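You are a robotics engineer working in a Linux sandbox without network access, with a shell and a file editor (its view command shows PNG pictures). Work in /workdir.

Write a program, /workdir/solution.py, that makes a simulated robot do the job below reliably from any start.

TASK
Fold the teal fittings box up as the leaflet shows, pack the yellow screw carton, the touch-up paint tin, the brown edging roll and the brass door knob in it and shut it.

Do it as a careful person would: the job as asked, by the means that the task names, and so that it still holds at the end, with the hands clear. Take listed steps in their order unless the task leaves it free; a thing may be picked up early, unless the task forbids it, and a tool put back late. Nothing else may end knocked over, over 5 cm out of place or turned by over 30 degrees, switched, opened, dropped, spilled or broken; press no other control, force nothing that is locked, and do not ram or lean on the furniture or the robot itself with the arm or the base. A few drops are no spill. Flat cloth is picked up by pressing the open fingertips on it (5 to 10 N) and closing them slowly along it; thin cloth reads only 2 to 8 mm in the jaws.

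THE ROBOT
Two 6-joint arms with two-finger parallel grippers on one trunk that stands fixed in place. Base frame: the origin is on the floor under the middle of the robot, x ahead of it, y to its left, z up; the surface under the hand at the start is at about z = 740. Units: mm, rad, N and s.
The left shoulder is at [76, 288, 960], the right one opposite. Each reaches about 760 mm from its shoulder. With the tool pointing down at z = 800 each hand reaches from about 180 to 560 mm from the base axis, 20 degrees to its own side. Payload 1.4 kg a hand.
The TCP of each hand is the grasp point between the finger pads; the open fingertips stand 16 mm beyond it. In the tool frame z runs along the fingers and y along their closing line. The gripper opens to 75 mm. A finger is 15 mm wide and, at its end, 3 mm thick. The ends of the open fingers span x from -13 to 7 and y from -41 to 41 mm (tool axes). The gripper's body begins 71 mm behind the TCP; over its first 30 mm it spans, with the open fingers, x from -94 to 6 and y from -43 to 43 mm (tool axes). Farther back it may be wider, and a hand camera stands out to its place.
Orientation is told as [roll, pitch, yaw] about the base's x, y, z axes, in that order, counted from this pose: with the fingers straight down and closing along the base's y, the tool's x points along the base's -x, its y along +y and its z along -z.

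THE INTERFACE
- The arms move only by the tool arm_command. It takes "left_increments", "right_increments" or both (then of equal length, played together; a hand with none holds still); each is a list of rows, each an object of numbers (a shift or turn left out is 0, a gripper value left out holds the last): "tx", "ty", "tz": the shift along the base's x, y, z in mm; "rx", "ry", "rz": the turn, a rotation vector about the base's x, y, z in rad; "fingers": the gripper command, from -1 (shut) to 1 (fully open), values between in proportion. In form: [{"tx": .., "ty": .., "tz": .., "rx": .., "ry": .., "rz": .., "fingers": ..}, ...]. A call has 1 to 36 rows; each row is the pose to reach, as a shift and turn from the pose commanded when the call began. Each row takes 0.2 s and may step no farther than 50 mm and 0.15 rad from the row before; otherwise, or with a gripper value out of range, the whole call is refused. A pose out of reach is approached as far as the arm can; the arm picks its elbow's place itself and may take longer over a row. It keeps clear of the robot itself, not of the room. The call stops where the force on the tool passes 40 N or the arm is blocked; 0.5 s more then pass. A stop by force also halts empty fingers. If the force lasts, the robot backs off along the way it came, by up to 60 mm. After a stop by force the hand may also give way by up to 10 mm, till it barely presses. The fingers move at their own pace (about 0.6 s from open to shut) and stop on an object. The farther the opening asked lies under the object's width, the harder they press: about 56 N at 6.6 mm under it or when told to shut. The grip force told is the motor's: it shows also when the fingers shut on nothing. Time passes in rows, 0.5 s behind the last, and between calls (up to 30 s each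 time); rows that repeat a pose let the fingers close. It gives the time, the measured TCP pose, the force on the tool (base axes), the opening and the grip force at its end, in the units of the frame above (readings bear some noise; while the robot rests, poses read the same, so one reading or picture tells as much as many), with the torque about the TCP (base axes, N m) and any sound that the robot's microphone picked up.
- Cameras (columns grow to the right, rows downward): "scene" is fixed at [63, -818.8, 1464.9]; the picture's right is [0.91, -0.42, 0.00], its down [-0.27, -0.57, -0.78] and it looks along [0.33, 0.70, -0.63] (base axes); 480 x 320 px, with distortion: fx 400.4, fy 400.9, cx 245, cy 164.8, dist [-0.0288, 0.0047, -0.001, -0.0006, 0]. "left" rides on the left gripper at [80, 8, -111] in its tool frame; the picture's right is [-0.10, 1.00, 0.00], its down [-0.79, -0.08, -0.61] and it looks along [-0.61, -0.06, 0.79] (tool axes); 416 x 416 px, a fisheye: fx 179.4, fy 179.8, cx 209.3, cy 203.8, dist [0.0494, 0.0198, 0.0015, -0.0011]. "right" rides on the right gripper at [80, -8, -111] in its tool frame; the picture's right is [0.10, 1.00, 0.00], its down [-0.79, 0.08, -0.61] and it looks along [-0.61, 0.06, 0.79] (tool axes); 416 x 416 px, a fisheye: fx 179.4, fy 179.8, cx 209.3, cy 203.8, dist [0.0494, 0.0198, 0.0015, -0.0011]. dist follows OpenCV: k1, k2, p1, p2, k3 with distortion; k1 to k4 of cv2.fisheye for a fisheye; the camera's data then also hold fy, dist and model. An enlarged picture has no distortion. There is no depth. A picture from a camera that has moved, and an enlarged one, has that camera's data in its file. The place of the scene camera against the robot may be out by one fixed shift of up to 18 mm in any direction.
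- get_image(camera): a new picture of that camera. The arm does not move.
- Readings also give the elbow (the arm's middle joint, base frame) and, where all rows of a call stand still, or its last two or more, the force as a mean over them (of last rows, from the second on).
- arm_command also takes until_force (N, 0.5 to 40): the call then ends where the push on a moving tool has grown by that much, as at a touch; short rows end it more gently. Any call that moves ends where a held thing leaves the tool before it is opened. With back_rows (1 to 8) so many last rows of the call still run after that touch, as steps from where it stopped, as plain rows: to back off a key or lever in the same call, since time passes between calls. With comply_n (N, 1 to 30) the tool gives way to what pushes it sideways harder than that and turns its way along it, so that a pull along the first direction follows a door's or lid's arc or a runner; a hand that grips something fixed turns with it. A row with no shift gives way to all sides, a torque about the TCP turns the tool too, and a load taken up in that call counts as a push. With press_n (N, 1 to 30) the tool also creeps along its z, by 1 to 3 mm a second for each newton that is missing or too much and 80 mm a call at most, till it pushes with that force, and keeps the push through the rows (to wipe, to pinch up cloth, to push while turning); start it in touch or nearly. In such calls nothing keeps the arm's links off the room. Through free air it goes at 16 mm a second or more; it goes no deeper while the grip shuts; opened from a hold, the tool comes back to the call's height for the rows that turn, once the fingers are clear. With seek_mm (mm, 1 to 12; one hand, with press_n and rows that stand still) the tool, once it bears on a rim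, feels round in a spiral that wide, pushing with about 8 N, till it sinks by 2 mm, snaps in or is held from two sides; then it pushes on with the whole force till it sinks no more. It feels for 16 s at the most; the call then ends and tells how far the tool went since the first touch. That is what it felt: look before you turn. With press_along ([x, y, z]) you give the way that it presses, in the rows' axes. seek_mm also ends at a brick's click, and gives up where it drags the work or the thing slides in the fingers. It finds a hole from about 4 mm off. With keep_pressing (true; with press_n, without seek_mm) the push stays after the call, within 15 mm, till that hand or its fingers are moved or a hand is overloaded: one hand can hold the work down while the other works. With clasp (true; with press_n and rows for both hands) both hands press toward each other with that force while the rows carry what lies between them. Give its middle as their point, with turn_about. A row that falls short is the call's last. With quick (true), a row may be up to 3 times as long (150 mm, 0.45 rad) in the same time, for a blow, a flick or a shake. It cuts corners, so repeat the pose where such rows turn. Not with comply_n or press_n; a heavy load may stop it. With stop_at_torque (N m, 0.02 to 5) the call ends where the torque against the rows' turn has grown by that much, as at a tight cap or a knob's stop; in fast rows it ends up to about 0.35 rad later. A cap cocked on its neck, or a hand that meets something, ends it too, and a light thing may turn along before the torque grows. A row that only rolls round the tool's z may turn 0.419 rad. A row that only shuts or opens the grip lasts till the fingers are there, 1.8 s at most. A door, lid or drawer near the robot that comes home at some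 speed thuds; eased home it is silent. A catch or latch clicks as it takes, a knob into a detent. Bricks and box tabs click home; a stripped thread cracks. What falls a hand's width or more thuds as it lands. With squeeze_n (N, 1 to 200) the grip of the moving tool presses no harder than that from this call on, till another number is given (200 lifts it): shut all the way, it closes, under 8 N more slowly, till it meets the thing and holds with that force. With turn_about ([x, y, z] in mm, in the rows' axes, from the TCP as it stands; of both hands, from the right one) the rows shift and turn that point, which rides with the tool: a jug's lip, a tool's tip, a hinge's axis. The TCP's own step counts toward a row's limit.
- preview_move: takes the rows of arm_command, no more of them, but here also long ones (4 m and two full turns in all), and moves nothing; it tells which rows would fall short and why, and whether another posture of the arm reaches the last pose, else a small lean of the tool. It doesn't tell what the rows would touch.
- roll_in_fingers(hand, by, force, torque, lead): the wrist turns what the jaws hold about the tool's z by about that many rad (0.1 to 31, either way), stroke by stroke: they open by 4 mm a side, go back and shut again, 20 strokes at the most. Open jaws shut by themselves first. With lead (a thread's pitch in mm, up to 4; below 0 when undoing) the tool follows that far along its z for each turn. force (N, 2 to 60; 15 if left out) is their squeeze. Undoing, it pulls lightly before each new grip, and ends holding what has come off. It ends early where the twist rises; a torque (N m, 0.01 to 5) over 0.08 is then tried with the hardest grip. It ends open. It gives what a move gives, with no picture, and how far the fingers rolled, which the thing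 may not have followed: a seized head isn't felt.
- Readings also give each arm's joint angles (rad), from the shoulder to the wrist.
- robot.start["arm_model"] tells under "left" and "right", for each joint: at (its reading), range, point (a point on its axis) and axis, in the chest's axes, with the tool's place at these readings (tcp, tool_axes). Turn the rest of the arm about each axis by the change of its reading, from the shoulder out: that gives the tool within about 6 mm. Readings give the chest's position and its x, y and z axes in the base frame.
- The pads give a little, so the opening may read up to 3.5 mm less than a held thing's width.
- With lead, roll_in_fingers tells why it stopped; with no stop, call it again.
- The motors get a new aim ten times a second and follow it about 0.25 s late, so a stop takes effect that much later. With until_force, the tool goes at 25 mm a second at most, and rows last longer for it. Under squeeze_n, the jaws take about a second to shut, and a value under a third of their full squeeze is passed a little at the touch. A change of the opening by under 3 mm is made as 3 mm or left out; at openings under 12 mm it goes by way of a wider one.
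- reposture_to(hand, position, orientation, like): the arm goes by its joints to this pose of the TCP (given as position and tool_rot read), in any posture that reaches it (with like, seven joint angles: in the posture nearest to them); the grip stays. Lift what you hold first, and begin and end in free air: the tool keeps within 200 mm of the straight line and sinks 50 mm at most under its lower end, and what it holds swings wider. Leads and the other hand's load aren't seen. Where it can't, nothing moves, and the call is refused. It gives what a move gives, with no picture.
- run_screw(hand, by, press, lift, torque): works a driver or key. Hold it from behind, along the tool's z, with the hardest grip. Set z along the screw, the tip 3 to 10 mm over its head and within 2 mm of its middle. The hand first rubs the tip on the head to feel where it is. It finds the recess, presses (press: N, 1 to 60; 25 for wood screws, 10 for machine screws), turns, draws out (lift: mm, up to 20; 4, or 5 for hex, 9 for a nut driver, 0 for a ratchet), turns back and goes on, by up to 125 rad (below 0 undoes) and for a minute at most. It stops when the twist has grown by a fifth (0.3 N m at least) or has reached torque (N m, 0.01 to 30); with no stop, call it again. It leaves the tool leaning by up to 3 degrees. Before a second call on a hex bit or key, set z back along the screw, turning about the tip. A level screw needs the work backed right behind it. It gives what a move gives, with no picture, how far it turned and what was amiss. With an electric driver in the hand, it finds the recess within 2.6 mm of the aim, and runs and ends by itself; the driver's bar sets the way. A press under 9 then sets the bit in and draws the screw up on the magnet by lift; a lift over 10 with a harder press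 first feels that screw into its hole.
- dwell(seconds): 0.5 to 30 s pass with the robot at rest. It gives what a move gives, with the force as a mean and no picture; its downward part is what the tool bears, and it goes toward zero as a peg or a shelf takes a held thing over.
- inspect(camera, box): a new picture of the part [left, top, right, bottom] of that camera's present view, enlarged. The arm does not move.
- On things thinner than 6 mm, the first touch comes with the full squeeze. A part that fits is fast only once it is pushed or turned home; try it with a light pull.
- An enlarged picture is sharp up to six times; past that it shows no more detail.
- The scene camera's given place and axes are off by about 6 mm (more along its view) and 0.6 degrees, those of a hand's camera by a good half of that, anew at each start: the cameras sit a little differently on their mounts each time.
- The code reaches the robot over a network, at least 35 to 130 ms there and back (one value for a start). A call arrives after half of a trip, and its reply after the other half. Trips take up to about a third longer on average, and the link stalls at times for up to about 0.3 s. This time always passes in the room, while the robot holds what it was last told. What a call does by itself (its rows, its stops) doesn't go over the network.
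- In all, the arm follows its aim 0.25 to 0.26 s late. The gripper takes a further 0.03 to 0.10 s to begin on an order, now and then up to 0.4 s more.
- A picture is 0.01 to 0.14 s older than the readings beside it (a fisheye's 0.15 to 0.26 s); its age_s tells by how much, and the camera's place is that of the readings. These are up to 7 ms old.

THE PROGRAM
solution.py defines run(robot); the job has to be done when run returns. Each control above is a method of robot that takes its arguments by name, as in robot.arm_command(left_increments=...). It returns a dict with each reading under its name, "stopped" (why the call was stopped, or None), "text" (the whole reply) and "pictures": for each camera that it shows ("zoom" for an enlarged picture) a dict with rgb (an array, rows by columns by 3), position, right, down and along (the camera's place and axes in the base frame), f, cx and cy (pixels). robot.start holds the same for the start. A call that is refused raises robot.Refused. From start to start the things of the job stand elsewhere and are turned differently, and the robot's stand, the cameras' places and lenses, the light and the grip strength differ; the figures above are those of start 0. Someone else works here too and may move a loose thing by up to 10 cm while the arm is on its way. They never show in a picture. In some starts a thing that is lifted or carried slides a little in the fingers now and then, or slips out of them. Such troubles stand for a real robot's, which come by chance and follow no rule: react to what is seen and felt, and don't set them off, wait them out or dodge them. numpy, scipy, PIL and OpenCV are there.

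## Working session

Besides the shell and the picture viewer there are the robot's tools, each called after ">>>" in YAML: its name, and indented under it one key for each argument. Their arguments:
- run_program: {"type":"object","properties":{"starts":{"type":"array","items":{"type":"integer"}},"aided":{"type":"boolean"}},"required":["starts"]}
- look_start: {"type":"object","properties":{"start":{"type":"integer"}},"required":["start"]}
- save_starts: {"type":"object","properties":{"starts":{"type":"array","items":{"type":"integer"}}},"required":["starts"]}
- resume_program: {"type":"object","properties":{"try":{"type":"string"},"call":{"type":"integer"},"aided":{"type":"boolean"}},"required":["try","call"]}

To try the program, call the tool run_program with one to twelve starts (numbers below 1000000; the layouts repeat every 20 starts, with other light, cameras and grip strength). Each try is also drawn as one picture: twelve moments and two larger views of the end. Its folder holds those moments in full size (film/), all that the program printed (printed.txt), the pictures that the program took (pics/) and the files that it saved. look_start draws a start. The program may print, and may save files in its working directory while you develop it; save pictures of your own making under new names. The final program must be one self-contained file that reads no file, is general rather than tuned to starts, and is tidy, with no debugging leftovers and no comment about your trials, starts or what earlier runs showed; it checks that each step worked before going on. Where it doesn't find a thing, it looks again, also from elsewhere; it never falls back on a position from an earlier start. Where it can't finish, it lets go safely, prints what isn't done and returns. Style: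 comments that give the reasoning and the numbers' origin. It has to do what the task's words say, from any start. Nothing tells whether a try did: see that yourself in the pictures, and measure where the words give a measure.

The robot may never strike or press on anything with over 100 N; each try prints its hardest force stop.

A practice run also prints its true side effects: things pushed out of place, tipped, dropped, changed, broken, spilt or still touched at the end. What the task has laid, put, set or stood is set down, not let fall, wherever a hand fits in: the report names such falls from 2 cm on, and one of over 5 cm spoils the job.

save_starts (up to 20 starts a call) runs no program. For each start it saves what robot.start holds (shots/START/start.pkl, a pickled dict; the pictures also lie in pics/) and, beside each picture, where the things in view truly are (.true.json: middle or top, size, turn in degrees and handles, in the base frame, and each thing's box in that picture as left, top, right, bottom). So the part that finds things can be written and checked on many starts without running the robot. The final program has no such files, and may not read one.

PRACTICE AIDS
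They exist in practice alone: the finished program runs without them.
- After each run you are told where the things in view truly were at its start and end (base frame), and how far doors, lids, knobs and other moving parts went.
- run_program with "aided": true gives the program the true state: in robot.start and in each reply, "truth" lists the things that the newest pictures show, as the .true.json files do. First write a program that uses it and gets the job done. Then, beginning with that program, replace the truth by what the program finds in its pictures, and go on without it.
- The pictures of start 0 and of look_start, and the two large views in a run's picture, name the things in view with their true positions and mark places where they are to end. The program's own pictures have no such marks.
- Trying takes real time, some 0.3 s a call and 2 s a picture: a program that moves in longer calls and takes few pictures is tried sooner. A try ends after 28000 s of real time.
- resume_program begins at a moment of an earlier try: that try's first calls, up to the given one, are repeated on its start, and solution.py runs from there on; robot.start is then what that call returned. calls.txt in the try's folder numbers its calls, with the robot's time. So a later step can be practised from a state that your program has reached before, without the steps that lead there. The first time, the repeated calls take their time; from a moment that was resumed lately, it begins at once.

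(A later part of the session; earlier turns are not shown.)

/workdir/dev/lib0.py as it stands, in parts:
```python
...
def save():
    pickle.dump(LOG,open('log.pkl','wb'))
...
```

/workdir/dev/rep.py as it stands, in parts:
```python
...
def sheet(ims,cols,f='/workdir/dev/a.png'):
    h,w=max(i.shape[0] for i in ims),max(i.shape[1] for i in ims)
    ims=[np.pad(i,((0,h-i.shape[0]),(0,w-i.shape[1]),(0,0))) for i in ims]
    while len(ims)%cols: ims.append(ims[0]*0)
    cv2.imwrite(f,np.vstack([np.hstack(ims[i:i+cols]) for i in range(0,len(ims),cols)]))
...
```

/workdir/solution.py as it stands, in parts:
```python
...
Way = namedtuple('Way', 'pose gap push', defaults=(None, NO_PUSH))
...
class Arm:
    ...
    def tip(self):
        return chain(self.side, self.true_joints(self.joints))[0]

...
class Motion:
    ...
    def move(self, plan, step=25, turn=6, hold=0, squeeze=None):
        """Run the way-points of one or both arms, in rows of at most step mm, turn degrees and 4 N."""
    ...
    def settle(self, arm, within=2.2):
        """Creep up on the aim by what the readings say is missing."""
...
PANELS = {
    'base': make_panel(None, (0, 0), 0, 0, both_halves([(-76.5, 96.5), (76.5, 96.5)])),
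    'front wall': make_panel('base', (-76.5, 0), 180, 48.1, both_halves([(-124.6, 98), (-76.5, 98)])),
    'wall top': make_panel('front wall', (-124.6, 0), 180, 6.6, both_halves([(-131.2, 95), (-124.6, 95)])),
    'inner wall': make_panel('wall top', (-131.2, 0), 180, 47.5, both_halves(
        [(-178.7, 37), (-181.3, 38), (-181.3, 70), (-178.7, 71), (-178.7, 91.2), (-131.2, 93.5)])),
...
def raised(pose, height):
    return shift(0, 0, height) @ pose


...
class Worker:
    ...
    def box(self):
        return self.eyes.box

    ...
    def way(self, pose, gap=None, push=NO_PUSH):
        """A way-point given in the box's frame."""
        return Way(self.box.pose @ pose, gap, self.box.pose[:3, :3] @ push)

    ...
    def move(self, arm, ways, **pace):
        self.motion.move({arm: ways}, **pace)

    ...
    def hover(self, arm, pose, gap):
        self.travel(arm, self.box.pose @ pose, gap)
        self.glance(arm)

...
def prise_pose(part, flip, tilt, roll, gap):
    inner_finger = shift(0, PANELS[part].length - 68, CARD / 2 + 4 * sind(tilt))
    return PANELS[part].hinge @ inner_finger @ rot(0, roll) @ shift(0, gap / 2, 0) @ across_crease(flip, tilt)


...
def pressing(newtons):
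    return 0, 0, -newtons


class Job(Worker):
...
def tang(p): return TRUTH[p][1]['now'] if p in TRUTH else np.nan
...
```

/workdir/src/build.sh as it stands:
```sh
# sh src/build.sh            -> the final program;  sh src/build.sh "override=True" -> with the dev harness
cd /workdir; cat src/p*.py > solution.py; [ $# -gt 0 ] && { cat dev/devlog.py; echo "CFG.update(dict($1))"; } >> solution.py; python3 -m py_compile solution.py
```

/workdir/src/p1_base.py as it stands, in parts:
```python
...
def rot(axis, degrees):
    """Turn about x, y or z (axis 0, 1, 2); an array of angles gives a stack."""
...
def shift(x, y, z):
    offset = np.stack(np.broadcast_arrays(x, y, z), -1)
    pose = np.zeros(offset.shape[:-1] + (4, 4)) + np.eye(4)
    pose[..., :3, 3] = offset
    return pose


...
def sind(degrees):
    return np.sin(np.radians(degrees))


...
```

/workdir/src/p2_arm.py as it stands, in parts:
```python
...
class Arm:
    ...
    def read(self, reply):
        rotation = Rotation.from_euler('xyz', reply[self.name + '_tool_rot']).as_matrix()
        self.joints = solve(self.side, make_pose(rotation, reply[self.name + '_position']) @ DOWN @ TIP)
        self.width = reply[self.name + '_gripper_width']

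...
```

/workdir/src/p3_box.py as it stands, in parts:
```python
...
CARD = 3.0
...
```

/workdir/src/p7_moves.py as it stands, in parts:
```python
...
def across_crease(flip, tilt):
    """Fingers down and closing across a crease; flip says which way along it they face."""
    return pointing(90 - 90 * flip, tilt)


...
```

```bash
cd /workdir; cat src/p4_eyes.py
```

```text
# ---------------------------------------------------------------- seeing

# The filter's state: the box's place, its creases, then per arm 21 joint errors and
# the camera's mount (shift, turn), and last the scene camera's mount.
PLACE, ANGLES = slice(0, 3), slice(3, 3 + len(CREASES))
ERRORS = {LEFT: slice(17, 38), RIGHT: slice(38, 59)}
MOUNT = {LEFT: slice(59, 65), RIGHT: slice(65, 71), None: slice(71, 77)}
LEFTOVER = 0.003                            # rad a joint that no model of the arm explains
ARM_GUESS = [0] * 6 + [-0.002, -0.001, -0.001, -0.0015, 0, -0.0005] + [0.002, 0.0075, 0.007] + [0] * 6
ARM_DOUBT = [0.04] * 6 + [0.002] * 6 + [0.002, 0.004, 0.005] + [LEFTOVER] * 6
WOOD = np.array([130, 103, 85])             # the table's colour in neutral light
# Warmth is red against green and blue: the card reads about -0.3, wood 0.14 and the grey robot 0.
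TEAL_BELOW, WOOD_ABOVE = -0.17, 0.07
FINGER_CORNER = (5, 39.6, 0)                # of the open fingers, as the hand's camera sees them


def warmth_of(rgb):
    red, rest = rgb[..., 0], rgb[..., 1:].mean(-1)
    return (red - rest) / (red + rest + 30)


def white_balance(picture):
    """Gains that undo a camera's colour cast; most of what is warm in a picture is the table."""
    rgb = cv2.blur(np.asarray(picture['rgb'], np.float32), (5, 5))
    wood = rgb[(warmth_of(rgb) > 0.06) & (rgb[..., 0] > 70)]
    return (WOOD / np.median(wood, 0) if len(wood) > 1000 else np.ones(3)).astype(np.float32)


class View:
    """A picture, with what is needed to correct its camera's pose."""

    def __init__(self, picture, gains, arm=None):
        self.side = arm and arm.side
        self.rgb = np.asarray(picture['rgb'], np.float32) * gains
        self.teal = self.rgb[..., 1:].mean(-1) - self.rgb[..., 0]
        self.warmth = warmth_of(cv2.GaussianBlur(self.rgb, (0, 0), 0.7))
        self.focal = np.array([picture['f'], picture.get('fy', picture['f'])])
        self.middle = np.array([picture['cx'], picture['cy']]) - 0.5     # pixel 0 has its middle at 0.5
        self.lens = picture['dist'] if picture.get('model') == 'fisheye' else None
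        axes = Rotation.from_matrix(np.c_[picture['right'], picture['down'], picture['along']]).as_matrix()
        self.given = self.pose = make_pose(axes, picture['position'])
        if arm:
            self.joints, self.terms = arm.joints, arm.error_terms(arm.joints)
            self.on_tip = np.linalg.inv(chain(arm.side, arm.joints)[0]) @ self.given

    def correct(self, state):
        mount = state[MOUNT[self.side]]
        pose = self.given
        if self.side:
            tip, self.pivots, self.axes = chain(self.side, self.joints + self.terms @ state[ERRORS[self.side]])
            pose = tip @ self.on_tip
        self.pose = pose @ make_pose(Rotation.from_rotvec(mount[3:]).as_matrix(), mount[:3])
        self.eye = self.pose[:3, 3]

    def bend(self, angle):
        return angle * np.polyval([*self.lens[::-1], 1], angle ** 2)

    def project(self, points, pose=None):
        pose = self.pose if pose is None else pose
        local = (points - pose[:3, 3]) @ pose[:3, :3]
        if self.lens is None:
            scale = 1 / np.maximum(local[..., 2], 1e-3)
        else:
            off_axis = norm(local[..., :2]) + 1e-9
            scale = self.bend(np.minimum(np.arctan2(off_axis, local[..., 2]), 1.6)) / off_axis
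        return self.middle + self.focal * local[..., :2] * scale[..., None]

    def sample(self, image, points, pose=None):
        pixels = self.project(points, pose)
        return map_coordinates(image, [pixels[..., 1], pixels[..., 0]], order=1)

    def in_sight(self, points):
        """Within the lens's circle, and not behind the hand's own gripper."""
        x, y = np.moveaxis((self.project(points) - self.middle) / self.focal, -1, 0)
        return (np.hypot(x, y) < 1.12) & ((y < -0.15) | (abs(x) > 0.75) | ((y < 0.3) & (abs(x) < 0.17)))

    def verdicts(self):
        """Rays through every third pixel that shows card (+1) or wood (-1)."""
        verdict = card_or_wood(self.warmth[::3, ::3])
        rows, columns = np.nonzero(verdict)
        flat = (np.c_[columns, rows] * 3 - self.middle) / self.focal
        if self.lens is not None:
            angles = np.linspace(0, 1.5, 60)
            flat = unit(flat) * np.tan(np.interp(norm(flat), self.bend(angles), angles))[:, None]
        return np.c_[flat, np.ones(len(flat))] @ self.pose[:3, :3].T, verdict[rows, columns]

    def camera_slopes(self, points, across):
        """How far each point seems to move along its direction, per unit of each state that moves the camera."""
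        slopes = np.zeros((len(points), MOUNT[None].stop))
        slopes[:, MOUNT[self.side]] = -np.c_[across @ self.pose[:3, :3],
                                             np.cross(points - self.eye, across) @ self.pose[:3, :3]]
        if self.side:
            slopes[:, ERRORS[self.side]] = -turn_slopes(points, across, self.pivots, self.axes) @ self.terms
        return slopes

    def expect_edges(self, shape):
        """The edges that should show: outlines against the table, and cut edges against more card."""
        frames = shape.frames[EDGE_OWNER, :3, :3]
        outward, face = np.einsum('nij,nj->ni', frames, EDGE_NORMAL), frames[:, :, 2]
        points = shape.edges()
        rays = points - self.eye
        pixel = norm(rays) / self.focal[0]
        across = unit(np.cross(rays, np.cross(outward, face)))
        cut_width = CARD * -(unit(rays) * outward).sum(1) * EDGE_CUT
        margin = across * np.maximum(2.5 * pixel, 3)[:, None]
        in_front, before, behind = (shape.depth(self.eye, rays + k * margin) for k in (0, -1, 1))
        visible = in_front > 1 - 6 / norm(rays)
        outline = visible & (np.isfinite(before) != np.isfinite(behind))
        line = visible & np.isfinite(before + behind) & (cut_width > np.maximum(0.8 * pixel, 1.5))
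        across[np.isfinite(behind)] *= -1
        # A cut edge is tan like the table, so an outline just beside one, as on a wall seen edge-on, is no use.
        apart = (unit(rays[visible & (cut_width > 0)]) - unit(rays[outline, None])) * norm(rays[outline])[:, None, None]
        aside = abs(np.einsum('nmk,nk->nm', apart, across[outline]))
        outline[outline] = ~((aside > 1.5) & (aside < 14) & (norm(apart) < np.hypot(aside, 4))).any(1)
        # The tan core of a cut edge shows from 0.4 mm above the card's middle; else the near face bounds the teal.
        points = points - face * (np.sign((rays * face).sum(1)) * np.where(cut_width > 0, 0.4 * outline, CARD / 2))[:, None]
        keep = outline | line
        return points[keep], across[keep], pixel[keep], line[keep], EDGE_OWNER[keep]

    def find_edges(self, shape, covariance, reach, ignored=()):
        """Slopes, offsets (mm) and their doubts for the edges found within reach (mm) of where they should be."""
        points, across, pixel, line, owner = self.expect_edges(shape)
        slopes = self.camera_slopes(points, across)
        hinges = np.array([shape.frames[PARTS.index(part)] @ PANELS[part].hinge for part in CREASES])
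        slopes[:, :2] = across[:, :2]
        slopes[:, 2:3] = np.radians(turn_slopes(points, across, shape.pose[None, :3, 3], shape.pose[None, :3, 2]))
        slopes[:, ANGLES] = np.radians(turn_slopes(points, across, hinges[:, :3, 3], hinges[:, :3, 0])) * CARRIES[owner]
        limit = np.minimum(reach, 3 * np.sqrt(((slopes @ covariance) * slopes).sum(1))) / pixel + 1.5
        steps = np.arange(-np.ceil(limit.max(initial=1)) - 3, np.ceil(limit.max(initial=1)) + 3.1, 0.5)
        tracks = points[:, None] + across[:, None] * (pixel[:, None] * steps)[..., None]
        teal, warmth = self.sample(self.teal, tracks), self.sample(self.warmth, tracks)
        card_before, card_behind = warmth[:, :-12] < TEAL_BELOW, warmth[:, 12:] < TEAL_BELOW
        outline_score = (teal[:, 4:-8] - teal[:, 8:-4]) * (card_before & (warmth[:, 12:] > WOOD_ABOVE))
        line_score = (np.minimum(warmth[:, 6:-6] - warmth[:, :-12], warmth[:, 6:-6] - warmth[:, 12:]) * 200
                      * (card_before & card_behind))
        score = np.where(line[:, None], line_score, outline_score)
        score = score * (score > 12) * np.clip(1 - (steps[6:-6] / limit[:, None]) ** 4, 0, 1)
        best, index = score.argmax(1), np.arange(len(score))
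        window = best[:, None] + np.arange(1, 12)
        fall, rise = teal[index[:, None], window], warmth[index[:, None], window]
        high, low = fall[:, :2].mean(1), fall[:, -2:].mean(1)
        rise = np.maximum(rise - rise[:, [0, -1]].max(1)[:, None], 0) + 1e-6
        fine = np.where(line, rise @ np.arange(-5, 6) / rise.sum(1),
                        np.clip((fall.mean(1) - low) / np.maximum(high - low, 1), 0, 1) * 11 - 5.5) / 2
        found = (score[index, best] > 0) & ~np.isin(owner, [PARTS.index(part) for part in ignored])
        return slopes[found], ((steps[best + 6] + fine) * pixel)[found], np.hypot(0.8 * pixel, 1.0)[found]

    def outline_tally(self, shape):
        """How many points of the outline the picture bears out, and how many it belies."""
        points, across, pixel, line, _ = self.expect_edges(shape)
        margin = across * (2.5 * pixel + 2)[:, None]
        inside, outside = (card_or_wood(self.sample(self.warmth, (points + k * margin)[~line])) for k in (-1, 1))
        return np.array([(inside - outside == 2).sum(), ((inside < 0) | (outside > 0)).sum()])


def card_or_wood(warmth):
    return (warmth < TEAL_BELOW).astype(np.float32) - (warmth > WOOD_ABOVE)


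def turn_slopes(points, across, pivots, axes):
    """How far points move along their directions per rad of turn about each axis."""
    return np.einsum('njk,jk->nj', np.cross(points[:, None] - pivots, across[:, None]), axes)


def ground(xs, ys, height):
    return np.stack(np.broadcast_arrays(xs[None], ys[:, None], TABLE + height), -1)


CELL = 4                                    # mm, of all maps of the table
MAP_X, MAP_Y = np.arange(100, 900, CELL), np.arange(-700, 700, CELL)


# Creases that may be anywhere, and sets of angles to try for them.
Loose = namedtuple('Loose', 'creases choices')
NONE_LOOSE = Loose([], [()])


class Eyes:
    """The Kalman filter."""

    def __init__(self, arms):
        self.arms = arms
        self.rigid = set(LID_FLAPS)         # creases that nothing is going to move
        self.state = np.array([400, 0, 0] + [0] * len(CREASES) + ARM_GUESS * 2 + [0] * 18, float)
        self.covariance = np.diag(np.square([30, 30, 5] + [0.2] * len(CREASES) + ARM_DOUBT * 2
                                            + ([3] * 3 + [0.005] * 3) * 2 + [12] * 3 + [0.01] * 3))
        self.publish()

    def publish(self):
        self.box = Shape(self.state[PLACE], zip(CREASES, self.state[ANGLES]))
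        for side, arm in self.arms.items():
            arm.errors = self.state[ERRORS[side]].copy()

    def forget(self, index, value, doubt):
        self.covariance[index, :] = self.covariance[:, index] = 0
        self.state[index], self.covariance[index, index] = value, doubt ** 2

    def expect(self, part, angle, doubt):
        self.forget(ANGLES.start + CREASES.index(part), angle, doubt)
        self.rigid.discard(part)
        self.publish()

    def expect_place(self, place, doubt):
        for index, value in enumerate(place):
            self.forget(index, value, doubt if index < 2 else doubt / 3)
        self.publish()

    def admit(self, views):
        """A hand in a new pose has new leftover errors."""
        for view in views:
            if view.side:
                for index in range(ERRORS[view.side].stop - 6, ERRORS[view.side].stop):
                    self.forget(index, 0, LEFTOVER)
        self.aim(views)

    def aim(self, views):
        self.publish()
        for view in views:
            view.correct(self.state)

    def fit(self, views, reaches=(25, 12, 6, 3), ignored=()):
        """The filter's update, iterated while the search for edges narrows and outliers lose weight."""
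        prior, prior_weight = self.state.copy(), np.linalg.inv(self.covariance)
        for reach in reaches:
            slopes, offsets, doubts = map(np.concatenate, zip(
                *[view.find_edges(self.box, self.covariance, reach, ignored) for view in views]))
            step = np.zeros(len(prior))
            for _ in range(6):
                weights = 1 / (1 + ((offsets - slopes @ step) / np.maximum(doubts, reach / 4)) ** 2) / doubts ** 2
                weight = prior_weight + slopes.T @ (slopes * weights[:, None])
                step = np.linalg.solve(weight, slopes.T @ (weights * offsets) - prior_weight @ (self.state - prior))
            self.state += step
            self.aim(views)
        self.covariance = np.linalg.inv(weight)

    def guesses(self, loose, most=1000):
        """The parts that stay, those that hang on the loose creases, and the box for some choices of their angles."""
        moving = moved_by(loose.creases)
        return [part for part in PARTS if part not in moving], moving, [
            Shape(self.box.place, {**self.box.angles, **dict(zip(loose.creases, np.atleast_1d(angles)))})
            for angles in loose.choices[::1 + len(loose.choices) // most]]

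    def scan(self, views, loose):
        """Of the choices for the loose creases, take the one whose outline covers most card and least wood."""
        fixed, moving, shapes = self.guesses(loose)
        # Where the outlines tell nothing, the expected angles win: a degree counts as 3 mm^2.
        scores = -3 * norm([[shape.angles[part] - self.box.angles[part] for part in loose.creases] for shape in shapes])
        for view in views:
            rays, verdicts = view.verdicts()
            free = np.isinf(self.box.depth(view.eye, rays, fixed))
            rays, verdicts = rays[free], verdicts[free]
            area = (3 * norm(self.box.pose[:3, 3] - view.eye) / view.focal[0]) ** 2
            scores += [min(area, 25) * verdicts[np.isfinite(shape.depth(view.eye, rays, moving))].sum() for shape in shapes]
        for part in loose.creases:
            self.expect(part, shapes[scores.argmax()].angles[part], 5)

    def search(self, views, turns, loose=NONE_LOOSE):
        """Slide and turn the outline over the whole table, as each camera sees it; loose parts may hide its border."""
        x, y, yaw = self.box.place
        fixed, moving, shapes = self.guesses(loose, 12)
        around = np.arange(-90, 91) * CELL
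        patch = ground(x + around, y + around, CARD).reshape(-1, 3)
        scores = np.zeros((len(turns), len(MAP_Y), len(MAP_X)))
        for view in views:
            seen = card_or_wood(view.sample(view.warmth, ground(MAP_X, MAP_Y, CARD)))
            inside = np.isfinite(self.box.depth(view.eye, patch - view.eye, fixed)).reshape(181, 181)
            hidden = np.isfinite([shape.depth(view.eye, patch - view.eye, moving) for shape in shapes])
            border = cv2.dilate(inside.astype(np.uint8), np.ones((13, 13))) & ~hidden.any(0).reshape(181, 181)
            pattern = np.where(inside, 1, -border.astype(np.float32))
            for score, turn in zip(scores, turns):
                turned = cv2.warpAffine(pattern, cv2.getRotationMatrix2D((90, 90), -float(turn), 1), (181, 181))
                score += cv2.filter2D(seen, -1, turned, borderType=cv2.BORDER_CONSTANT)
        turn, row, column = np.unravel_index(scores.argmax(), scores.shape)
        return MAP_X[column], MAP_Y[row], yaw + turns[turn]

    def track(self, views, slack, loose=NONE_LOOSE):
        """Follow the box, which may have slid by some slack (mm); loose creases may be at any of their choices."""
        self.admit(views)
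        before = self.state.copy(), self.covariance.copy()
        self.covariance[ANGLES, ANGLES] += np.diag([(slack / 6) ** 2 * (part not in self.rigid) for part in CREASES])
        if loose.creases:
            self.expect_place(self.box.place, slack)
            self.fit(views, ignored=moved_by(loose.creases))
            self.scan(views, loose)
        self.expect_place(self.box.place, slack)
        self.fit(views)
        if self.agrees(views):
            return True
        self.state, self.covariance = before
        self.aim(views)
        return False

    def agrees(self, views):
        borne_out, belied = sum(view.outline_tally(self.box) for view in views)
        return borne_out >= 15 and belied < 0.12 * borne_out

    def fit_mount(self, views):
        """The open fingertips stand in every picture of a hand and show how its camera really sits."""
        view, offsets = views[0], np.arange(-12, 12, 0.25)
        for sign in (1, -1):
            corner = np.array(FINGER_CORNER) * [1, sign, 1]
            right = unit(np.cross(view.on_tip[:3, 1], corner - view.on_tip[:3, 3]))
            down = unit(np.cross(corner - view.on_tip[:3, 3], right))
            patch = corner + offsets[None, :, None] * right + offsets[:, None, None] * down
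            # Only the finger is dark in all the pictures.
            light = np.percentile([v.sample(v.rgb.sum(-1), patch, v.on_tip) for v in views], 70, axis=0)
            dark = light < (np.percentile(light[-30:], 10) + np.median(light[:15])) / 2
            top = np.argmax(dark.sum(1) >= 6)
            if not 0 < top < 80:
                continue
            seen = np.array([offsets[np.nonzero(dark[top:top + 10])[1]].mean(), offsets[top]])
            across, arm = np.array([right, down]), corner - view.on_tip[:3, 3]
            slopes = np.zeros((2, len(self.state)))
            slopes[:, MOUNT[view.side]] = -np.c_[across @ view.on_tip[:3, :3], np.cross(arm, across) @ view.on_tip[:3, :3]]
            gain = self.covariance @ slopes.T @ np.linalg.inv(slopes @ self.covariance @ slopes.T + 0.4 ** 2 * np.eye(2))
            self.state += gain @ (seen - slopes @ self.state)
            self.covariance -= gain @ slopes @ self.covariance
        self.publish()
```

```bash
cd /workdir; cat src/p5_room.py; tail -5 solution.py
```

```text
# ---------------------------------------------------------------- the things to pack

def yellowness(view):
    return np.clip(((view.rgb[..., 1] - view.rgb[..., 2]) / (view.rgb.sum(-1) + 30) - 0.08) / 0.08, 0, 1)


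def tealness(view):
    return np.clip(-view.warmth / 0.15, 0, 1)


def brownness(view):
    red, green, _ = np.moveaxis(cv2.GaussianBlur(view.rgb, (0, 0), 0.7), -1, 0)
    return np.clip(((red - green) / (red + green + 1) - 0.12) / 0.06, 0, 1)


def lightness(view):
    return np.log(view.rgb[..., 1] + 10)


def drabness(view):
    """Neither teal nor yellow."""
    return (1 - tealness(view)) * (1 - yellowness(view))


def teal_lightness(view):
    """The tin's lid is a paler teal than the card."""
    teal = view.warmth < -0.05
    return np.where(teal, lightness(view), np.median(lightness(view)[teal]))


# A thing shows by a colour: on a face at a height, with half-sizes (one if round) and a hole, and some way
# down its sides.  The least contrast that counts is some 60 % of what a good picture gives.
Mark = namedtuple('Mark', 'colour height half hole skirt least')
# Its mark from afar, from close by and in the box, the width that is gripped, and its place in the box (u, v).
Thing = namedtuple('Thing', 'far near boxed width slot')
CARTON = Mark(yellowness, 24, (31, 21), 0, 24, 0.55)
TIN = Mark(tealness, 30, (21,), 0, 4, 0.5)
KNOB = Mark(yellowness, 19, (16,), 0, 4, 0.5)
ROLL_FACE = Mark(brownness, 22, (27,), 0, 22, 0.2)
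THINGS = {
    'screw carton': Thing(CARTON, CARTON, CARTON, 42, (31, 45)),
    'paint tin': Thing(TIN, TIN, TIN._replace(colour=teal_lightness, least=0.42), 42, (-27, 40)),
    # The roll is nearly the table's colour, but its core is a light ring.
    'edging roll': Thing(ROLL_FACE, Mark(lightness, 22, (15,), 12, 0, 0.2),
                         ROLL_FACE._replace(colour=drabness, least=0.45), 54, (33, -42)),
    'door knob': Thing(KNOB, KNOB, KNOB, 32, (-25, -42)),
}


def mark_pattern(mark, yaw, drift, cell):
    """Weights that give the mean colour on the mark less the mean around it; drift is where its foot appears."""
    around = np.arange(-60, 61, cell)
    inside = np.zeros((len(around),) * 2, np.float32)
    for part in np.linspace(0, mark.skirt / mark.height, 6):
        x, y = around[None] - part * drift[0], around[:, None] - part * drift[1]
        if len(mark.half) == 1:
            depth = mark.half[0] - np.hypot(x, y)
        else:
            depth = np.minimum(mark.half[0] - abs(x * cosd(yaw) + y * sind(yaw)),
                               mark.half[1] - abs(y * cosd(yaw) - x * sind(yaw)))
        inside = np.maximum(inside, np.clip(depth / cell + 0.5, 0, 1))
    inside *= np.hypot(around[None], around[:, None]) >= mark.hole
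    border = 2 * int((4 if mark.hole else 10) / cell) + 1
    rim = cv2.dilate(inside, cv2.getStructuringElement(cv2.MORPH_ELLIPSE, (border, border))) - inside
    return (inside / inside.sum() - rim / rim.sum()).astype(np.float32)


def best_match(seen, mark, xs, ys, yaws, drift=(0, 0), allowed=True):
    yaws = yaws if len(mark.half) > 1 else [0]
    scores = np.array([cv2.filter2D(seen.astype(np.float32), -1, mark_pattern(mark, yaw, drift, xs[1] - xs[0]))
                       for yaw in yaws]) * allowed
    turn, row, column = np.unravel_index(scores.argmax(), scores.shape)
    return np.array([xs[column], ys[row], yaws[turn]], float), scores.max()


def pinpoint(mark, view, near, floor=0):
    """The mark's place within 32 mm of where it is thought to be, and its contrast, from one close picture."""
    around = np.arange(-90, 91)
    xs, ys = near[0] + around, near[1] + around
    points = ground(xs, ys, floor + mark.height)
    seen = view.sample(mark.colour(view), points)
    drift = (view.eye[:2] - near[:2]) * mark.height / (view.eye[2] - TABLE - floor)
    allowed = np.hypot(around[None], around[:, None]) < 32
    place, _ = best_match(seen, mark, xs, ys, np.arange(0, 180, 12), drift, allowed)
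    return best_match(seen, mark, xs, ys, place[2] + np.arange(-8, 9, 2), drift, allowed)


def spot(thing, views, allowed):
    """The thing's place on the whole table, or None; steep, near views count most, and the best has to confirm it."""
    points = ground(MAP_X, MAP_Y, thing.far.height)
    weights = np.array([view.in_sight(points) * (view.eye[2] - TABLE) ** 2 / norm(points - view.eye) ** 4 for view in views])
    seen = np.array([view.sample(thing.far.colour(view), points) for view in views])
    seen = (seen * weights).sum(0) / (weights.sum(0) + 1e-8)
    found = []
    for _ in range(4):
        guess, contrast = best_match(seen, thing.far, MAP_X, MAP_Y, np.arange(0, 180, 15), allowed=allowed)
        around = norm(points[..., :2] - guess[:2]) < 40
        place, close_contrast = pinpoint(thing.near, views[weights[:, around].min(1).argmax()], guess)
        found.append((contrast / thing.far.least + close_contrast / thing.near.least, place))
        allowed = allowed & ~around
    score, place = max(found, key=lambda candidate: candidate[0])
    return place if score > 2 else None


# ---------------------------------------------------------------- keeping clear

# The hand as balls in the fingertips' frame: x, y, z, radius, and the share of the opening added to y.
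HAND = np.array([(x, y * k, z, radius, share * k) for x, y, z, radius, share in (
    (0, 0, -8, 8, 0.5), (-30, 4, -42, 12, 0.5), (-4, 6, -45, 11, 0.5), (-4, 11, -78, 12, 0.5), (-84, 10, -82, 12, 0.5),
    (-91, 43, -124, 12, 0), (-3, 55, -113, 12, 0), (-47, 50, -118, 12, 0)) for k in (1, -1)]
                + [(-47, 0, -150, 38, 0), (-47, 0, -217, 55, 0), (86, 0, -135, 22, 0), (50, 0, -151, 10, 0), (20, 0, -158, 10, 0)])
FINGER_BALLS = 6
# The robot keeps its hands off its mounting block (front, top) and the arms' feet (radius, top), as preview_move tells.
BLOCK, COLUMN, OWN_MARGIN = (160, 860), (56, 1015), 10
THING_RADIUS = 34
AMPLE = 20                                  # mm of clearance past which more is no better


def hand_centres(gap):
    return HAND[:, :3] + np.outer(HAND[:, 4], [0, gap, 0])


def balls(side, poses, gap):
    """Centres and radii of balls that hold the hand and the forearm, and the joint angles."""
    joints = solve(side, poses)
    pivots = chain(side, joints)[1]
    hand = apply(poses, hand_centres(gap))
    forearm = pivots[..., 3:4, :] + np.linspace(0, 1, 5)[:, None] * (pivots[..., 2:3, :] - pivots[..., 3:4, :])
    return np.concatenate([hand, forearm], -2), np.r_[HAND[:, 3], 60, [38] * 4], joints


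def gap_between(centres, radii, others, other_radii):
    """Least distance between two sets of balls, for each of a stack of the first."""
    distances = norm(centres[..., :, None, :] - others[..., None, :, :])
    return (distances - radii[:, None] - other_radii).min((-1, -2))


def off_body(points):
    """Distance from the block and the feet."""
    x, y, z = np.moveaxis(points, -1, 0)
    beside = np.array([x - BLOCK[0], np.hypot(x - 60, abs(y) - FOOT) - COLUMN[0]])
    above = np.array([z - BLOCK[1], z - COLUMN[1]])
    return (np.hypot(np.maximum(beside, 0), np.maximum(above, 0)) + np.minimum(np.maximum(beside, above), 0)).min(0)


def cell_of(points):
    return tuple(np.clip((points[..., k] - axis[0]) / CELL + 0.5, 0, len(axis) - 1).astype(int)
                 for k, axis in ((1, MAP_Y), (0, MAP_X)))


class Room:
    """What stands on the table, and where the table ends."""

    def __init__(self, arms):
        self.arms = arms
        self.free = np.full((len(MAP_Y), len(MAP_X)), 200.0)    # distance to anything that must stay untouched
        self.bare = self.free                                   # distance to anything that isn't bare table
        self.charted = False
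        self.edge = (0, 0)                                      # the near edge, as x = a y + b
        self.things = {}                                        # name: x, y, yaw
        self.barred = []                                        # (side, pose) that the robot would not go to

    def chart(self, views, box):
        """Table is what shows as wood from several sides; what never does, beyond the near edge, stands on it."""
        points = ground(MAP_X, MAP_Y, 0)
        seen = np.array([card_or_wood(view.sample(view.warmth, points)) for view in views])
        sight = np.array([view.in_sight(points) for view in views])
        wood = ((seen < 0) & sight).sum(0) >= np.maximum(0.4 * sight.sum(0), 1)
        blank = np.isfinite(box.depth(np.array([400, 0, 1e5]), points.reshape(-1, 3) - [400, 0, 1e5]))
        table = cv2.morphologyEx((wood | blank.reshape(wood.shape)).astype(np.uint8), cv2.MORPH_OPEN, np.ones((5, 5)))
        rows = abs(MAP_Y) < 450
        ys, xs = MAP_Y[rows], MAP_X[table[rows].argmax(1)]
        slope = np.median((xs[100:] - xs[:-100]) / (100 * CELL))
        self.edge = slope, np.median(xs - slope * ys)
        self.bare = CELL * distance_transform_edt(cv2.morphologyEx(table, cv2.MORPH_CLOSE, np.ones((3, 3))))
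        # Patches narrower than 60 mm are the things to pack, their shadows and the table's joints.
        taken = ((table == 0) & (self.inside_edge(points) > 120)).astype(np.uint8)
        self.free = CELL * distance_transform_edt(cv2.morphologyEx(taken, cv2.MORPH_OPEN, np.ones((15, 15))) == 0)

    def distance(self, points, things=()):
        """From the fixtures, and from these things."""
        return np.min([self.free[cell_of(points)]]
                      + [norm(points[..., :2] - self.things[name][:2]) - THING_RADIUS for name in things], 0)

    def inside_edge(self, points):
        return points[..., 0] - np.polyval(self.edge, points[..., 1])

    def clearance(self, side, poses, gap=40, things=()):
        """The tightest margin at each pose, in mm; a joint's last rad counts as 150 mm."""
        centres, radii, joints = balls(side, poses, gap)
        z = centres[..., 2]
        # The robot's own limits go by what its joints read, not by where the hand truly is.
        joints = joints - self.arms[side].errors[:6]
        margins = [150 * (np.minimum(joints - JOINT_LOW, JOINT_HIGH - joints) - 0.05),
                   130 * (1 - np.cos(joints[..., 2:3] - 0.24)) / 0.7 - 6,       # what reach is left
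                   off_body(apply(chain(side, joints)[0], hand_centres(gap))) - HAND[:, 3] - OWN_MARGIN,
                   off_body(centres[..., :len(HAND), :]) - HAND[:, 3],
                   2 * (z - radii - TABLE)[..., FINGER_BALLS:],
                   np.maximum(self.distance(centres), z - TABLE - 280) - radii - 8]
        margins += [np.maximum(norm(centres[..., :2] - self.things[name][:2]) - THING_RADIUS, z - TABLE - 30) - radii
                    for name in things]
        margins += [norm(centres - balls(side, pose, gap)[0]).max(-1, keepdims=True) / 2 - 16
                    for barred_side, pose in self.barred if barred_side == side]
        return np.concatenate(margins, -1).min(-1)


        self.move(arm, [Way(eased, 75), Way(eased), self.way(raised(pose(0), 60))], squeeze=200)
        if tang(part)>2: raise Halt
    raise Halt
Job.prise=_prise
ZOOM=True; XP=[(-2.3,13,15,19),(-5.5,13,15,19),(-2.3,8,15,19),(-2.3,13,0,19)]
```

```bash
cd /workdir; python3 -c "
from PIL import Image
ims=[Image.open(f'runs/062_start2/z{n}.png') for n in (123,133,141,150)]
w,h=ims[0].size; print(w,h)
s=Image.new('RGB',(2*w,2*h))
for i,m in enumerate(ims): s.paste(m,((i%2)*w,(i//2)*h))
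s.save('pics/sheet.png')"
```

```text
416 416
```

View /workdir/pics/sheet.png

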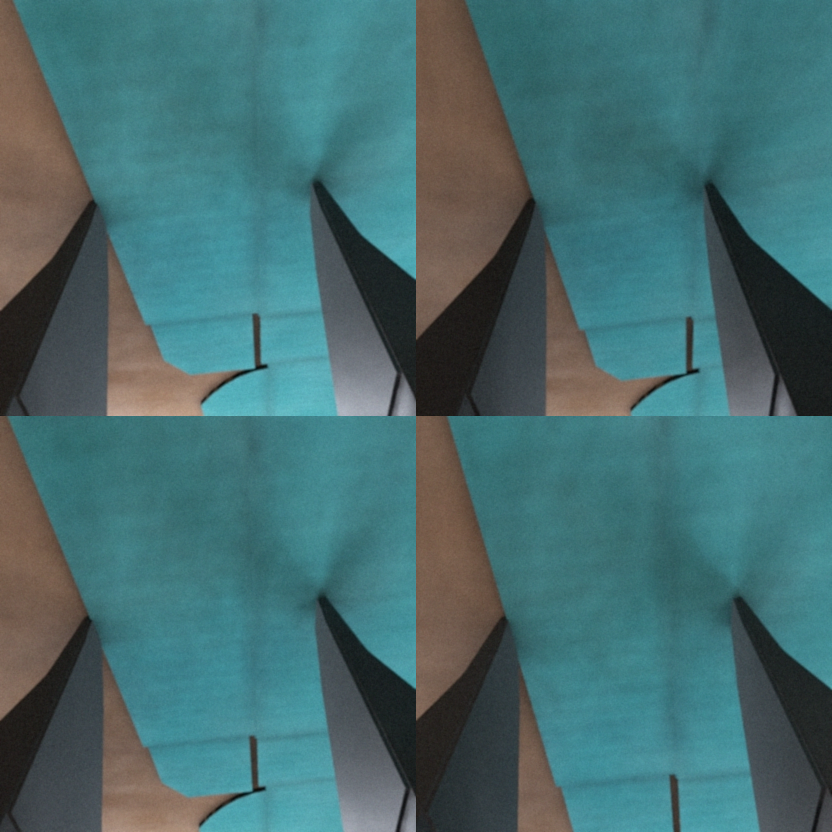

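```bash
cd /workdir; cat > dev/xb.py <<'EOF'

def _prise(self, part, arm, flip, tilt):
    for level,sq,tl,N1,rolls,turn in XP:
        def pose(roll, gap=75): return prise_pose(part, flip, tl, roll, gap)
        def rep(tag):
            M=np.linalg.inv(self.box.pose@PANELS[part].hinge)@arm.tip(); y=M[:3,1]*np.sign(M[1,1])
            print('  ',tag,'w%.1f roll%.1f z%.1f out%.1f'%(arm.width,np.degrees(np.arcsin(y[2])),M[2,3]+1.5,M[1,3]+arm.width/2-48),'ang',tang(part),'grip',LAST['r'][arm.name+'_gripper_force'])
        print(level,sq,tl,N1,rolls,turn)
        self.hover(arm, raised(pose(level), 45), 75)
        self.move(arm, self.way(raised(pose(level), 12)))
        self.motion.settle(arm)
        self.move(arm, [self.way(pose(level)), self.way(pose(level), None, pressing(13))], step=6); rep('down')
        self.move(arm, self.way(pose(level, 68), 0, pressing(N1)), hold=5, squeeze=sq); rep('shut')
        for roll in rolls:
            self.move(arm, self.way(pose(roll, arm.width - 1), None, pressing(N1)), turn=turn); rep(roll)
            if arm.width<52: break
        eased = raised(arm.tip(), 6)
        self.move(arm, [Way(eased, 75), Way(eased), self.way(raised(pose(0), 60))], squeeze=200)
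        print('   set',tang(part))
        if tang(part)>2: raise Halt
    raise Halt
Job.prise=_prise
EOF
cat > dev/xrun.sh <<'EOF'
cd /workdir; sh src/build.sh "override=False,resume=('061',115),troubles=1,verbose=False"; cat dev/xb.py >> solution.py; echo "XP=$1" >> solution.py
EOF
sh dev/xrun.sh "[(-2.3,13,15,19,(19,),7.5),(-2.3,13,15,19,(19,),7.5),(-2.3,13,8,19,(17,),3.5)]"
```

```text
(no output)
```

>>> resume_program:
  try: "061_start2"
  call: 115
  aided: true

```text
start 2: the program ran to its end; ended at 240 s after 23 calls; force stops 0; side effects: none; picture: runs/063_start2/film.png
truly, at the start (base frame, mm): teal fittings box middle [326.0, 55.0, 741.0], turned -76.0 degrees; yellow screw carton middle [374.0, 353.0, 752.0], turned 126.0 degrees; teal fittings box inside top [328.0, 55.0, 743.0], turned -76.0 degrees; touch-up paint tin middle [319.0, 249.0, 755.0], turned 159.0 degrees; brown edging roll middle [223.0, -197.0, 751.0], turned -22.0 degrees; brass door knob middle [489.0, -233.0, 753.0], turned -134.0 degrees; teal fittings box right side middle [356.0, -62.0, 741.0], turned to 0.0 degrees (shut 90.0, open 0.0); teal fittings box right front ear middle [257.0, -87.0, 741.0], turned to -0.0 degrees (shut 90.0, open 0.0); teal fittings box right back ear middle [453.0, -37.0, 741.0], turned to 0.0 degrees (shut 90.0, open 0.0); teal fittings box front wall middle [228.0, 30.0, 741.0], turned to -0.0 degrees (shut 90.0, open 0.0); teal fittings box left side middle [296.0, 172.0, 741.0], turned to 0.0 degrees (shut 90.0, open 0.0); teal fittings box left back ear middle [393.0, 196.0, 741.0], turned to 0.0 degrees (shut 90.0, open 0.0); teal fittings box wall top middle [202.0, 23.0, 741.0], turned to -0.0 degrees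 (shut 90.0, open 0.0); teal fittings box inner wall middle [176.0, 16.0, 741.0], turned to 0.0 degrees (shut 90.0, open 0.0); teal fittings box back wall middle [424.0, 79.0, 741.0], turned to -0.0 degrees (shut 90.0, open 0.0); teal fittings box left front ear middle [197.0, 146.0, 741.0], turned to -0.0 degrees (shut 90.0, open 0.0)
truly, at the end (base frame, mm): teal fittings box middle [326.0, 55.0, 741.0], turned -76.0 degrees; yellow screw carton middle [369.0, 394.0, 752.0], turned -162.0 degrees; teal fittings box inside top [327.0, 56.0, 743.0], turned -76.0 degrees; touch-up paint tin middle [493.0, 395.0, 755.0], turned 172.0 degrees; brown edging roll middle [348.0, -402.0, 751.0], turned -42.0 degrees; brass door knob middle [483.0, -404.0, 753.0], turned -148.0 degrees; teal fittings box right side middle [355.0, -62.0, 744.0], turned to 7.1 degrees (shut 90.0, open 0.0); teal fittings box right front ear middle [255.0, -86.0, 745.0], turned to 0.1 degrees (shut 90.0, open 0.0); teal fittings box right back ear middle [452.0, -37.0, 744.0], turned to 0.1 degrees (shut 90.0, open 0.0); teal fittings box front wall middle [228.0, 31.0, 742.0], turned to 0.0 degrees (shut 90.0, open 0.0); teal fittings box back wall middle [423.0, 80.0, 742.0], turned to 0.0 degrees (shut 90.0, open 0.0); teal fittings box wall top middle [201.0, 24.0, 742.0], turned to -0.0 degrees (shut 90.0, open 0.0); teal fittings box inner wall middle [175.0, 18.0, 742.0], turned to -0.0 degrees (shut 90.0, open 0.0); teal fittings box right lid wing middle [546.0, -4.0, 742.0], turned to 0.1 degrees (shut 90.0, open 0.0); teal fittings box lid middle [516.0, 103.0, 742.0], turned to -0.0 degrees (shut 90.0, open 0.0); teal fittings box left side middle [296.0, 172.0, 742.0], turned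 to 0.1 degrees (shut 90.0, open 0.0)
truly, parts that move: teal fittings box right side turns from 90 (shut) to 0 (open) degrees: 0 at the start, 0 to 26.9 on the way, 7.1 at the end; teal fittings box right front ear turns from 90 (shut) to 0 (open) degrees: -0 at the start, -0 to 0.1 on the way, 0.1 at the end; teal fittings box right back ear turns from 90 (shut) to 0 (open) degrees: 0 at the start, 0 to 0.1 on the way, 0.1 at the end; teal fittings box front wall turns from 90 (shut) to 0 (open) degrees: -0 at the start, -0 to -0 on the way, 0 at the end; teal fittings box left side turns from 90 (shut) to 0 (open) degrees: 0 at the start, 0 to 0.1 on the way, 0.1 at the end; teal fittings box left back ear turns from 90 (shut) to 0 (open) degrees: 0 at the start, 0 to 0 on the way, 0 at the end; teal fittings box wall top turns from 90 (shut) to 0 (open) degrees: -0 at the start, -0 to -0 on the way, -0 at the end; teal fittings box inner wall turns from 90 (shut) to 0 (open) degrees: 0 at the start, 0 to 0 on the way, -0 at the end
-2.3 13 15 19 (19,) 7.5
   down w74.9 roll-2.3 z2.7 out8.1 ang 0.1 grip 0.0
   shut w63.5 roll-1.9 z1.1 out-0.2 ang 0.3 grip 7.8
   19 w52.4 roll18.2 z10.5 out-13.1 ang 0.1 grip 0.0
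   set 0.1
-2.3 13 15 19 (19,) 7.5
   down w74.9 roll-2.5 z2.8 out6.4 ang 0.1 grip 0.2
   shut w64.6 roll-2.1 z0.9 out-0.3 ang 0.2 grip 9.2
   19 w46.0 roll18.0 z9.2 out-21.1 ang 0.1 grip 0.1
   set 0.2
-2.3 13 8 19 (17,) 3.5
   down w74.9 roll-2.3 z1.1 out6.2 ang 0.2 grip 0.0
   shut w66.9 roll-2.3 z-0.2 out-0.1 ang 0.3 grip 12.2
   17 w61.2 roll16.9 z10.2 out-5.8 ang 26.9 grip 6.9
   set 7.1
halted
calls 138 real 81 sim 239.7 {'arm_c': '20,75', 'get_i': '3,5'} truth fw0.0 wt-0.0 iw-0.0 bw0.0 lid-0.0 flap0.0 ls0.1 lfe-0.0 lbe0.0 lw0.0 rs7.1 rfe0.1 rbe0.1 rw0.1
```

```bash
cd /workdir; python3 - <<'EOF'
s=open('dev/xb.py').read()
s=s.replace("for level,sq,tl,N1,rolls,turn in XP:","for level,sq,tl,N1,rolls,turn,yaw in XP:")
s=s.replace("return prise_pose(part, flip, tl, roll, gap)","""
            inner_finger = shift(0, PANELS[part].length - 68, CARD / 2 + 4 * sind(tl))
            return PANELS[part].hinge @ inner_finger @ rot(0, roll) @ shift(0, gap / 2, 0) @ rot(2, flip*yaw) @ across_crease(flip, tl)""")
s=s.replace("print(level,sq,tl,N1,rolls,turn)","print(level,sq,tl,N1,rolls,turn,yaw)")
open('dev/xb.py','w').write(s)
EOF
sh dev/xrun.sh "[(-2.3,13,15,19,(17,),3.5,-4),(-2.3,13,22,19,(17,),3.5,4),(-2.3,13,15,19,(17,),3.5,4)]"
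```

```text
(no output)
```

>>> resume_program:
  try: "061_start2"
  call: 115
  aided: true

```text
start 2: the program ran to its end; ended at 244 s after 25 calls; force stops 0; side effects: none; picture: runs/064_start2/film.png
truly, at the start (base frame, mm): teal fittings box middle [326.0, 55.0, 741.0], turned -76.0 degrees; yellow screw carton middle [374.0, 353.0, 752.0], turned 126.0 degrees; teal fittings box inside top [328.0, 55.0, 743.0], turned -76.0 degrees; touch-up paint tin middle [319.0, 249.0, 755.0], turned 159.0 degrees; brown edging roll middle [223.0, -197.0, 751.0], turned -22.0 degrees; brass door knob middle [489.0, -233.0, 753.0], turned -134.0 degrees; teal fittings box right side middle [356.0, -62.0, 741.0], turned to 0.0 degrees (shut 90.0, open 0.0); teal fittings box right front ear middle [257.0, -87.0, 741.0], turned to -0.0 degrees (shut 90.0, open 0.0); teal fittings box right back ear middle [453.0, -37.0, 741.0], turned to 0.0 degrees (shut 90.0, open 0.0); teal fittings box front wall middle [228.0, 30.0, 741.0], turned to -0.0 degrees (shut 90.0, open 0.0); teal fittings box left side middle [296.0, 172.0, 741.0], turned to 0.0 degrees (shut 90.0, open 0.0); teal fittings box left back ear middle [393.0, 196.0, 741.0], turned to 0.0 degrees (shut 90.0, open 0.0); teal fittings box wall top middle [202.0, 23.0, 741.0], turned to -0.0 degrees (shut 90.0, open 0.0); teal fittings box inner wall middle [176.0, 16.0, 741.0], turned to 0.0 degrees (shut 90.0, open 0.0); teal fittings box back wall middle [424.0, 79.0, 741.0], turned to -0.0 degrees (shut 90.0, open 0.0); teal fittings box left front ear middle [197.0, 146.0, 741.0], turned to -0.0 degrees (shut 90.0, open 0.0)
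truly, at the end (base frame, mm): teal fittings box middle [326.0, 62.0, 742.0], turned -77.0 degrees; yellow screw carton middle [369.0, 394.0, 752.0], turned -162.0 degrees; teal fittings box inside top [327.0, 63.0, 743.0], turned -77.0 degrees; touch-up paint tin middle [493.0, 395.0, 755.0], turned 172.0 degrees; brown edging roll middle [348.0, -402.0, 751.0], turned -42.0 degrees; brass door knob middle [483.0, -404.0, 753.0], turned -148.0 degrees; teal fittings box right side middle [353.0, -55.0, 742.0], turned to 0.3 degrees (shut 90.0, open 0.0); teal fittings box right back ear middle [451.0, -32.0, 742.0], turned to 0.2 degrees (shut 90.0, open 0.0); teal fittings box right front ear middle [254.0, -79.0, 742.0], turned to 0.3 degrees (shut 90.0, open 0.0); teal fittings box front wall middle [227.0, 39.0, 742.0], turned to 0.1 degrees (shut 90.0, open 0.0); teal fittings box back wall middle [424.0, 86.0, 741.0], turned to -0.0 degrees (shut 90.0, open 0.0); teal fittings box wall top middle [201.0, 33.0, 742.0], turned to -0.0 degrees (shut 90.0, open 0.0); teal fittings box inner wall middle [175.0, 26.0, 742.0], turned to -0.0 degrees (shut 90.0, open 0.0); teal fittings box right lid wing middle [545.0, 1.0, 742.0], turned to 0.1 degrees (shut 90.0, open 0.0); teal fittings box lid middle [516.0, 108.0, 741.0], turned to 0.0 degrees (shut 90.0, open 0.0); teal fittings box left side middle [298.0, 180.0, 742.0], turned to 0.1 degrees (shut 90.0, open 0.0)
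truly, parts that move: teal fittings box right side turns from 90 (shut) to 0 (open) degrees: 0 at the start, 0 to 0.5 on the way, 0.3 at the end; teal fittings box right front ear turns from 90 (shut) to 0 (open) degrees: -0 at the start, -0 to 0.3 on the way, 0.3 at the end; teal fittings box right back ear turns from 90 (shut) to 0 (open) degrees: 0 at the start, 0 to 0.2 on the way, 0.2 at the end; teal fittings box front wall turns from 90 (shut) to 0 (open) degrees: -0 at the start, -0 to 0.1 on the way, 0.1 at the end; teal fittings box left side turns from 90 (shut) to 0 (open) degrees: 0 at the start, 0 to 0.1 on the way, 0.1 at the end; teal fittings box left back ear turns from 90 (shut) to 0 (open) degrees: 0 at the start, 0 to 0 on the way, 0 at the end; teal fittings box wall top turns from 90 (shut) to 0 (open) degrees: -0 at the start, -0 to -0 on the way, -0 at the end; teal fittings box inner wall turns from 90 (shut) to 0 (open) degrees: 0 at the start, 0 to 0 on the way, -0 at the end
-2.3 13 15 19 (17,) 3.5 -4
   down w74.9 roll-1.9 z2.9 out9.5 ang 0.1 grip 0.0
   shut w63.1 roll-2.1 z1.7 out0.1 ang 0.3 grip 8.4
   17 w38.8 roll15.7 z7.9 out-24.1 ang 0.3 grip 0.1
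   set 0.3
-2.3 13 22 19 (17,) 3.5 4
   down w74.5 roll-2.8 z3.2 out4.3 ang 0.3 grip 0.1
   shut w64.2 roll-1.7 z1.3 out0.1 ang 0.5 grip 11.1
   17 w30.8 roll14.8 z6.7 out-32.3 ang 0.1 grip 0.0
   set 0.2
-2.3 13 15 19 (17,) 3.5 4
   down w74.5 roll-2.0 z2.9 out6.6 ang 0.2 grip 0.1
   shut w66.5 roll-1.9 z1.4 out0.4 ang 0.2 grip 8.9
   17 w39.1 roll15.2 z7.9 out-26.6 ang 0.1 grip 0.0
   set 0.3
halted
calls 140 real 72 sim 243.6 {'arm_c': '22,67', 'get_i': '3,4'} truth fw0.1 wt-0.0 iw-0.0 bw-0.0 lid0.0 flap0.0 ls0.1 lfe-0.0 lbe0.0 lw0.0 rs0.3 rfe0.3 rbe0.2 rw0.1
```

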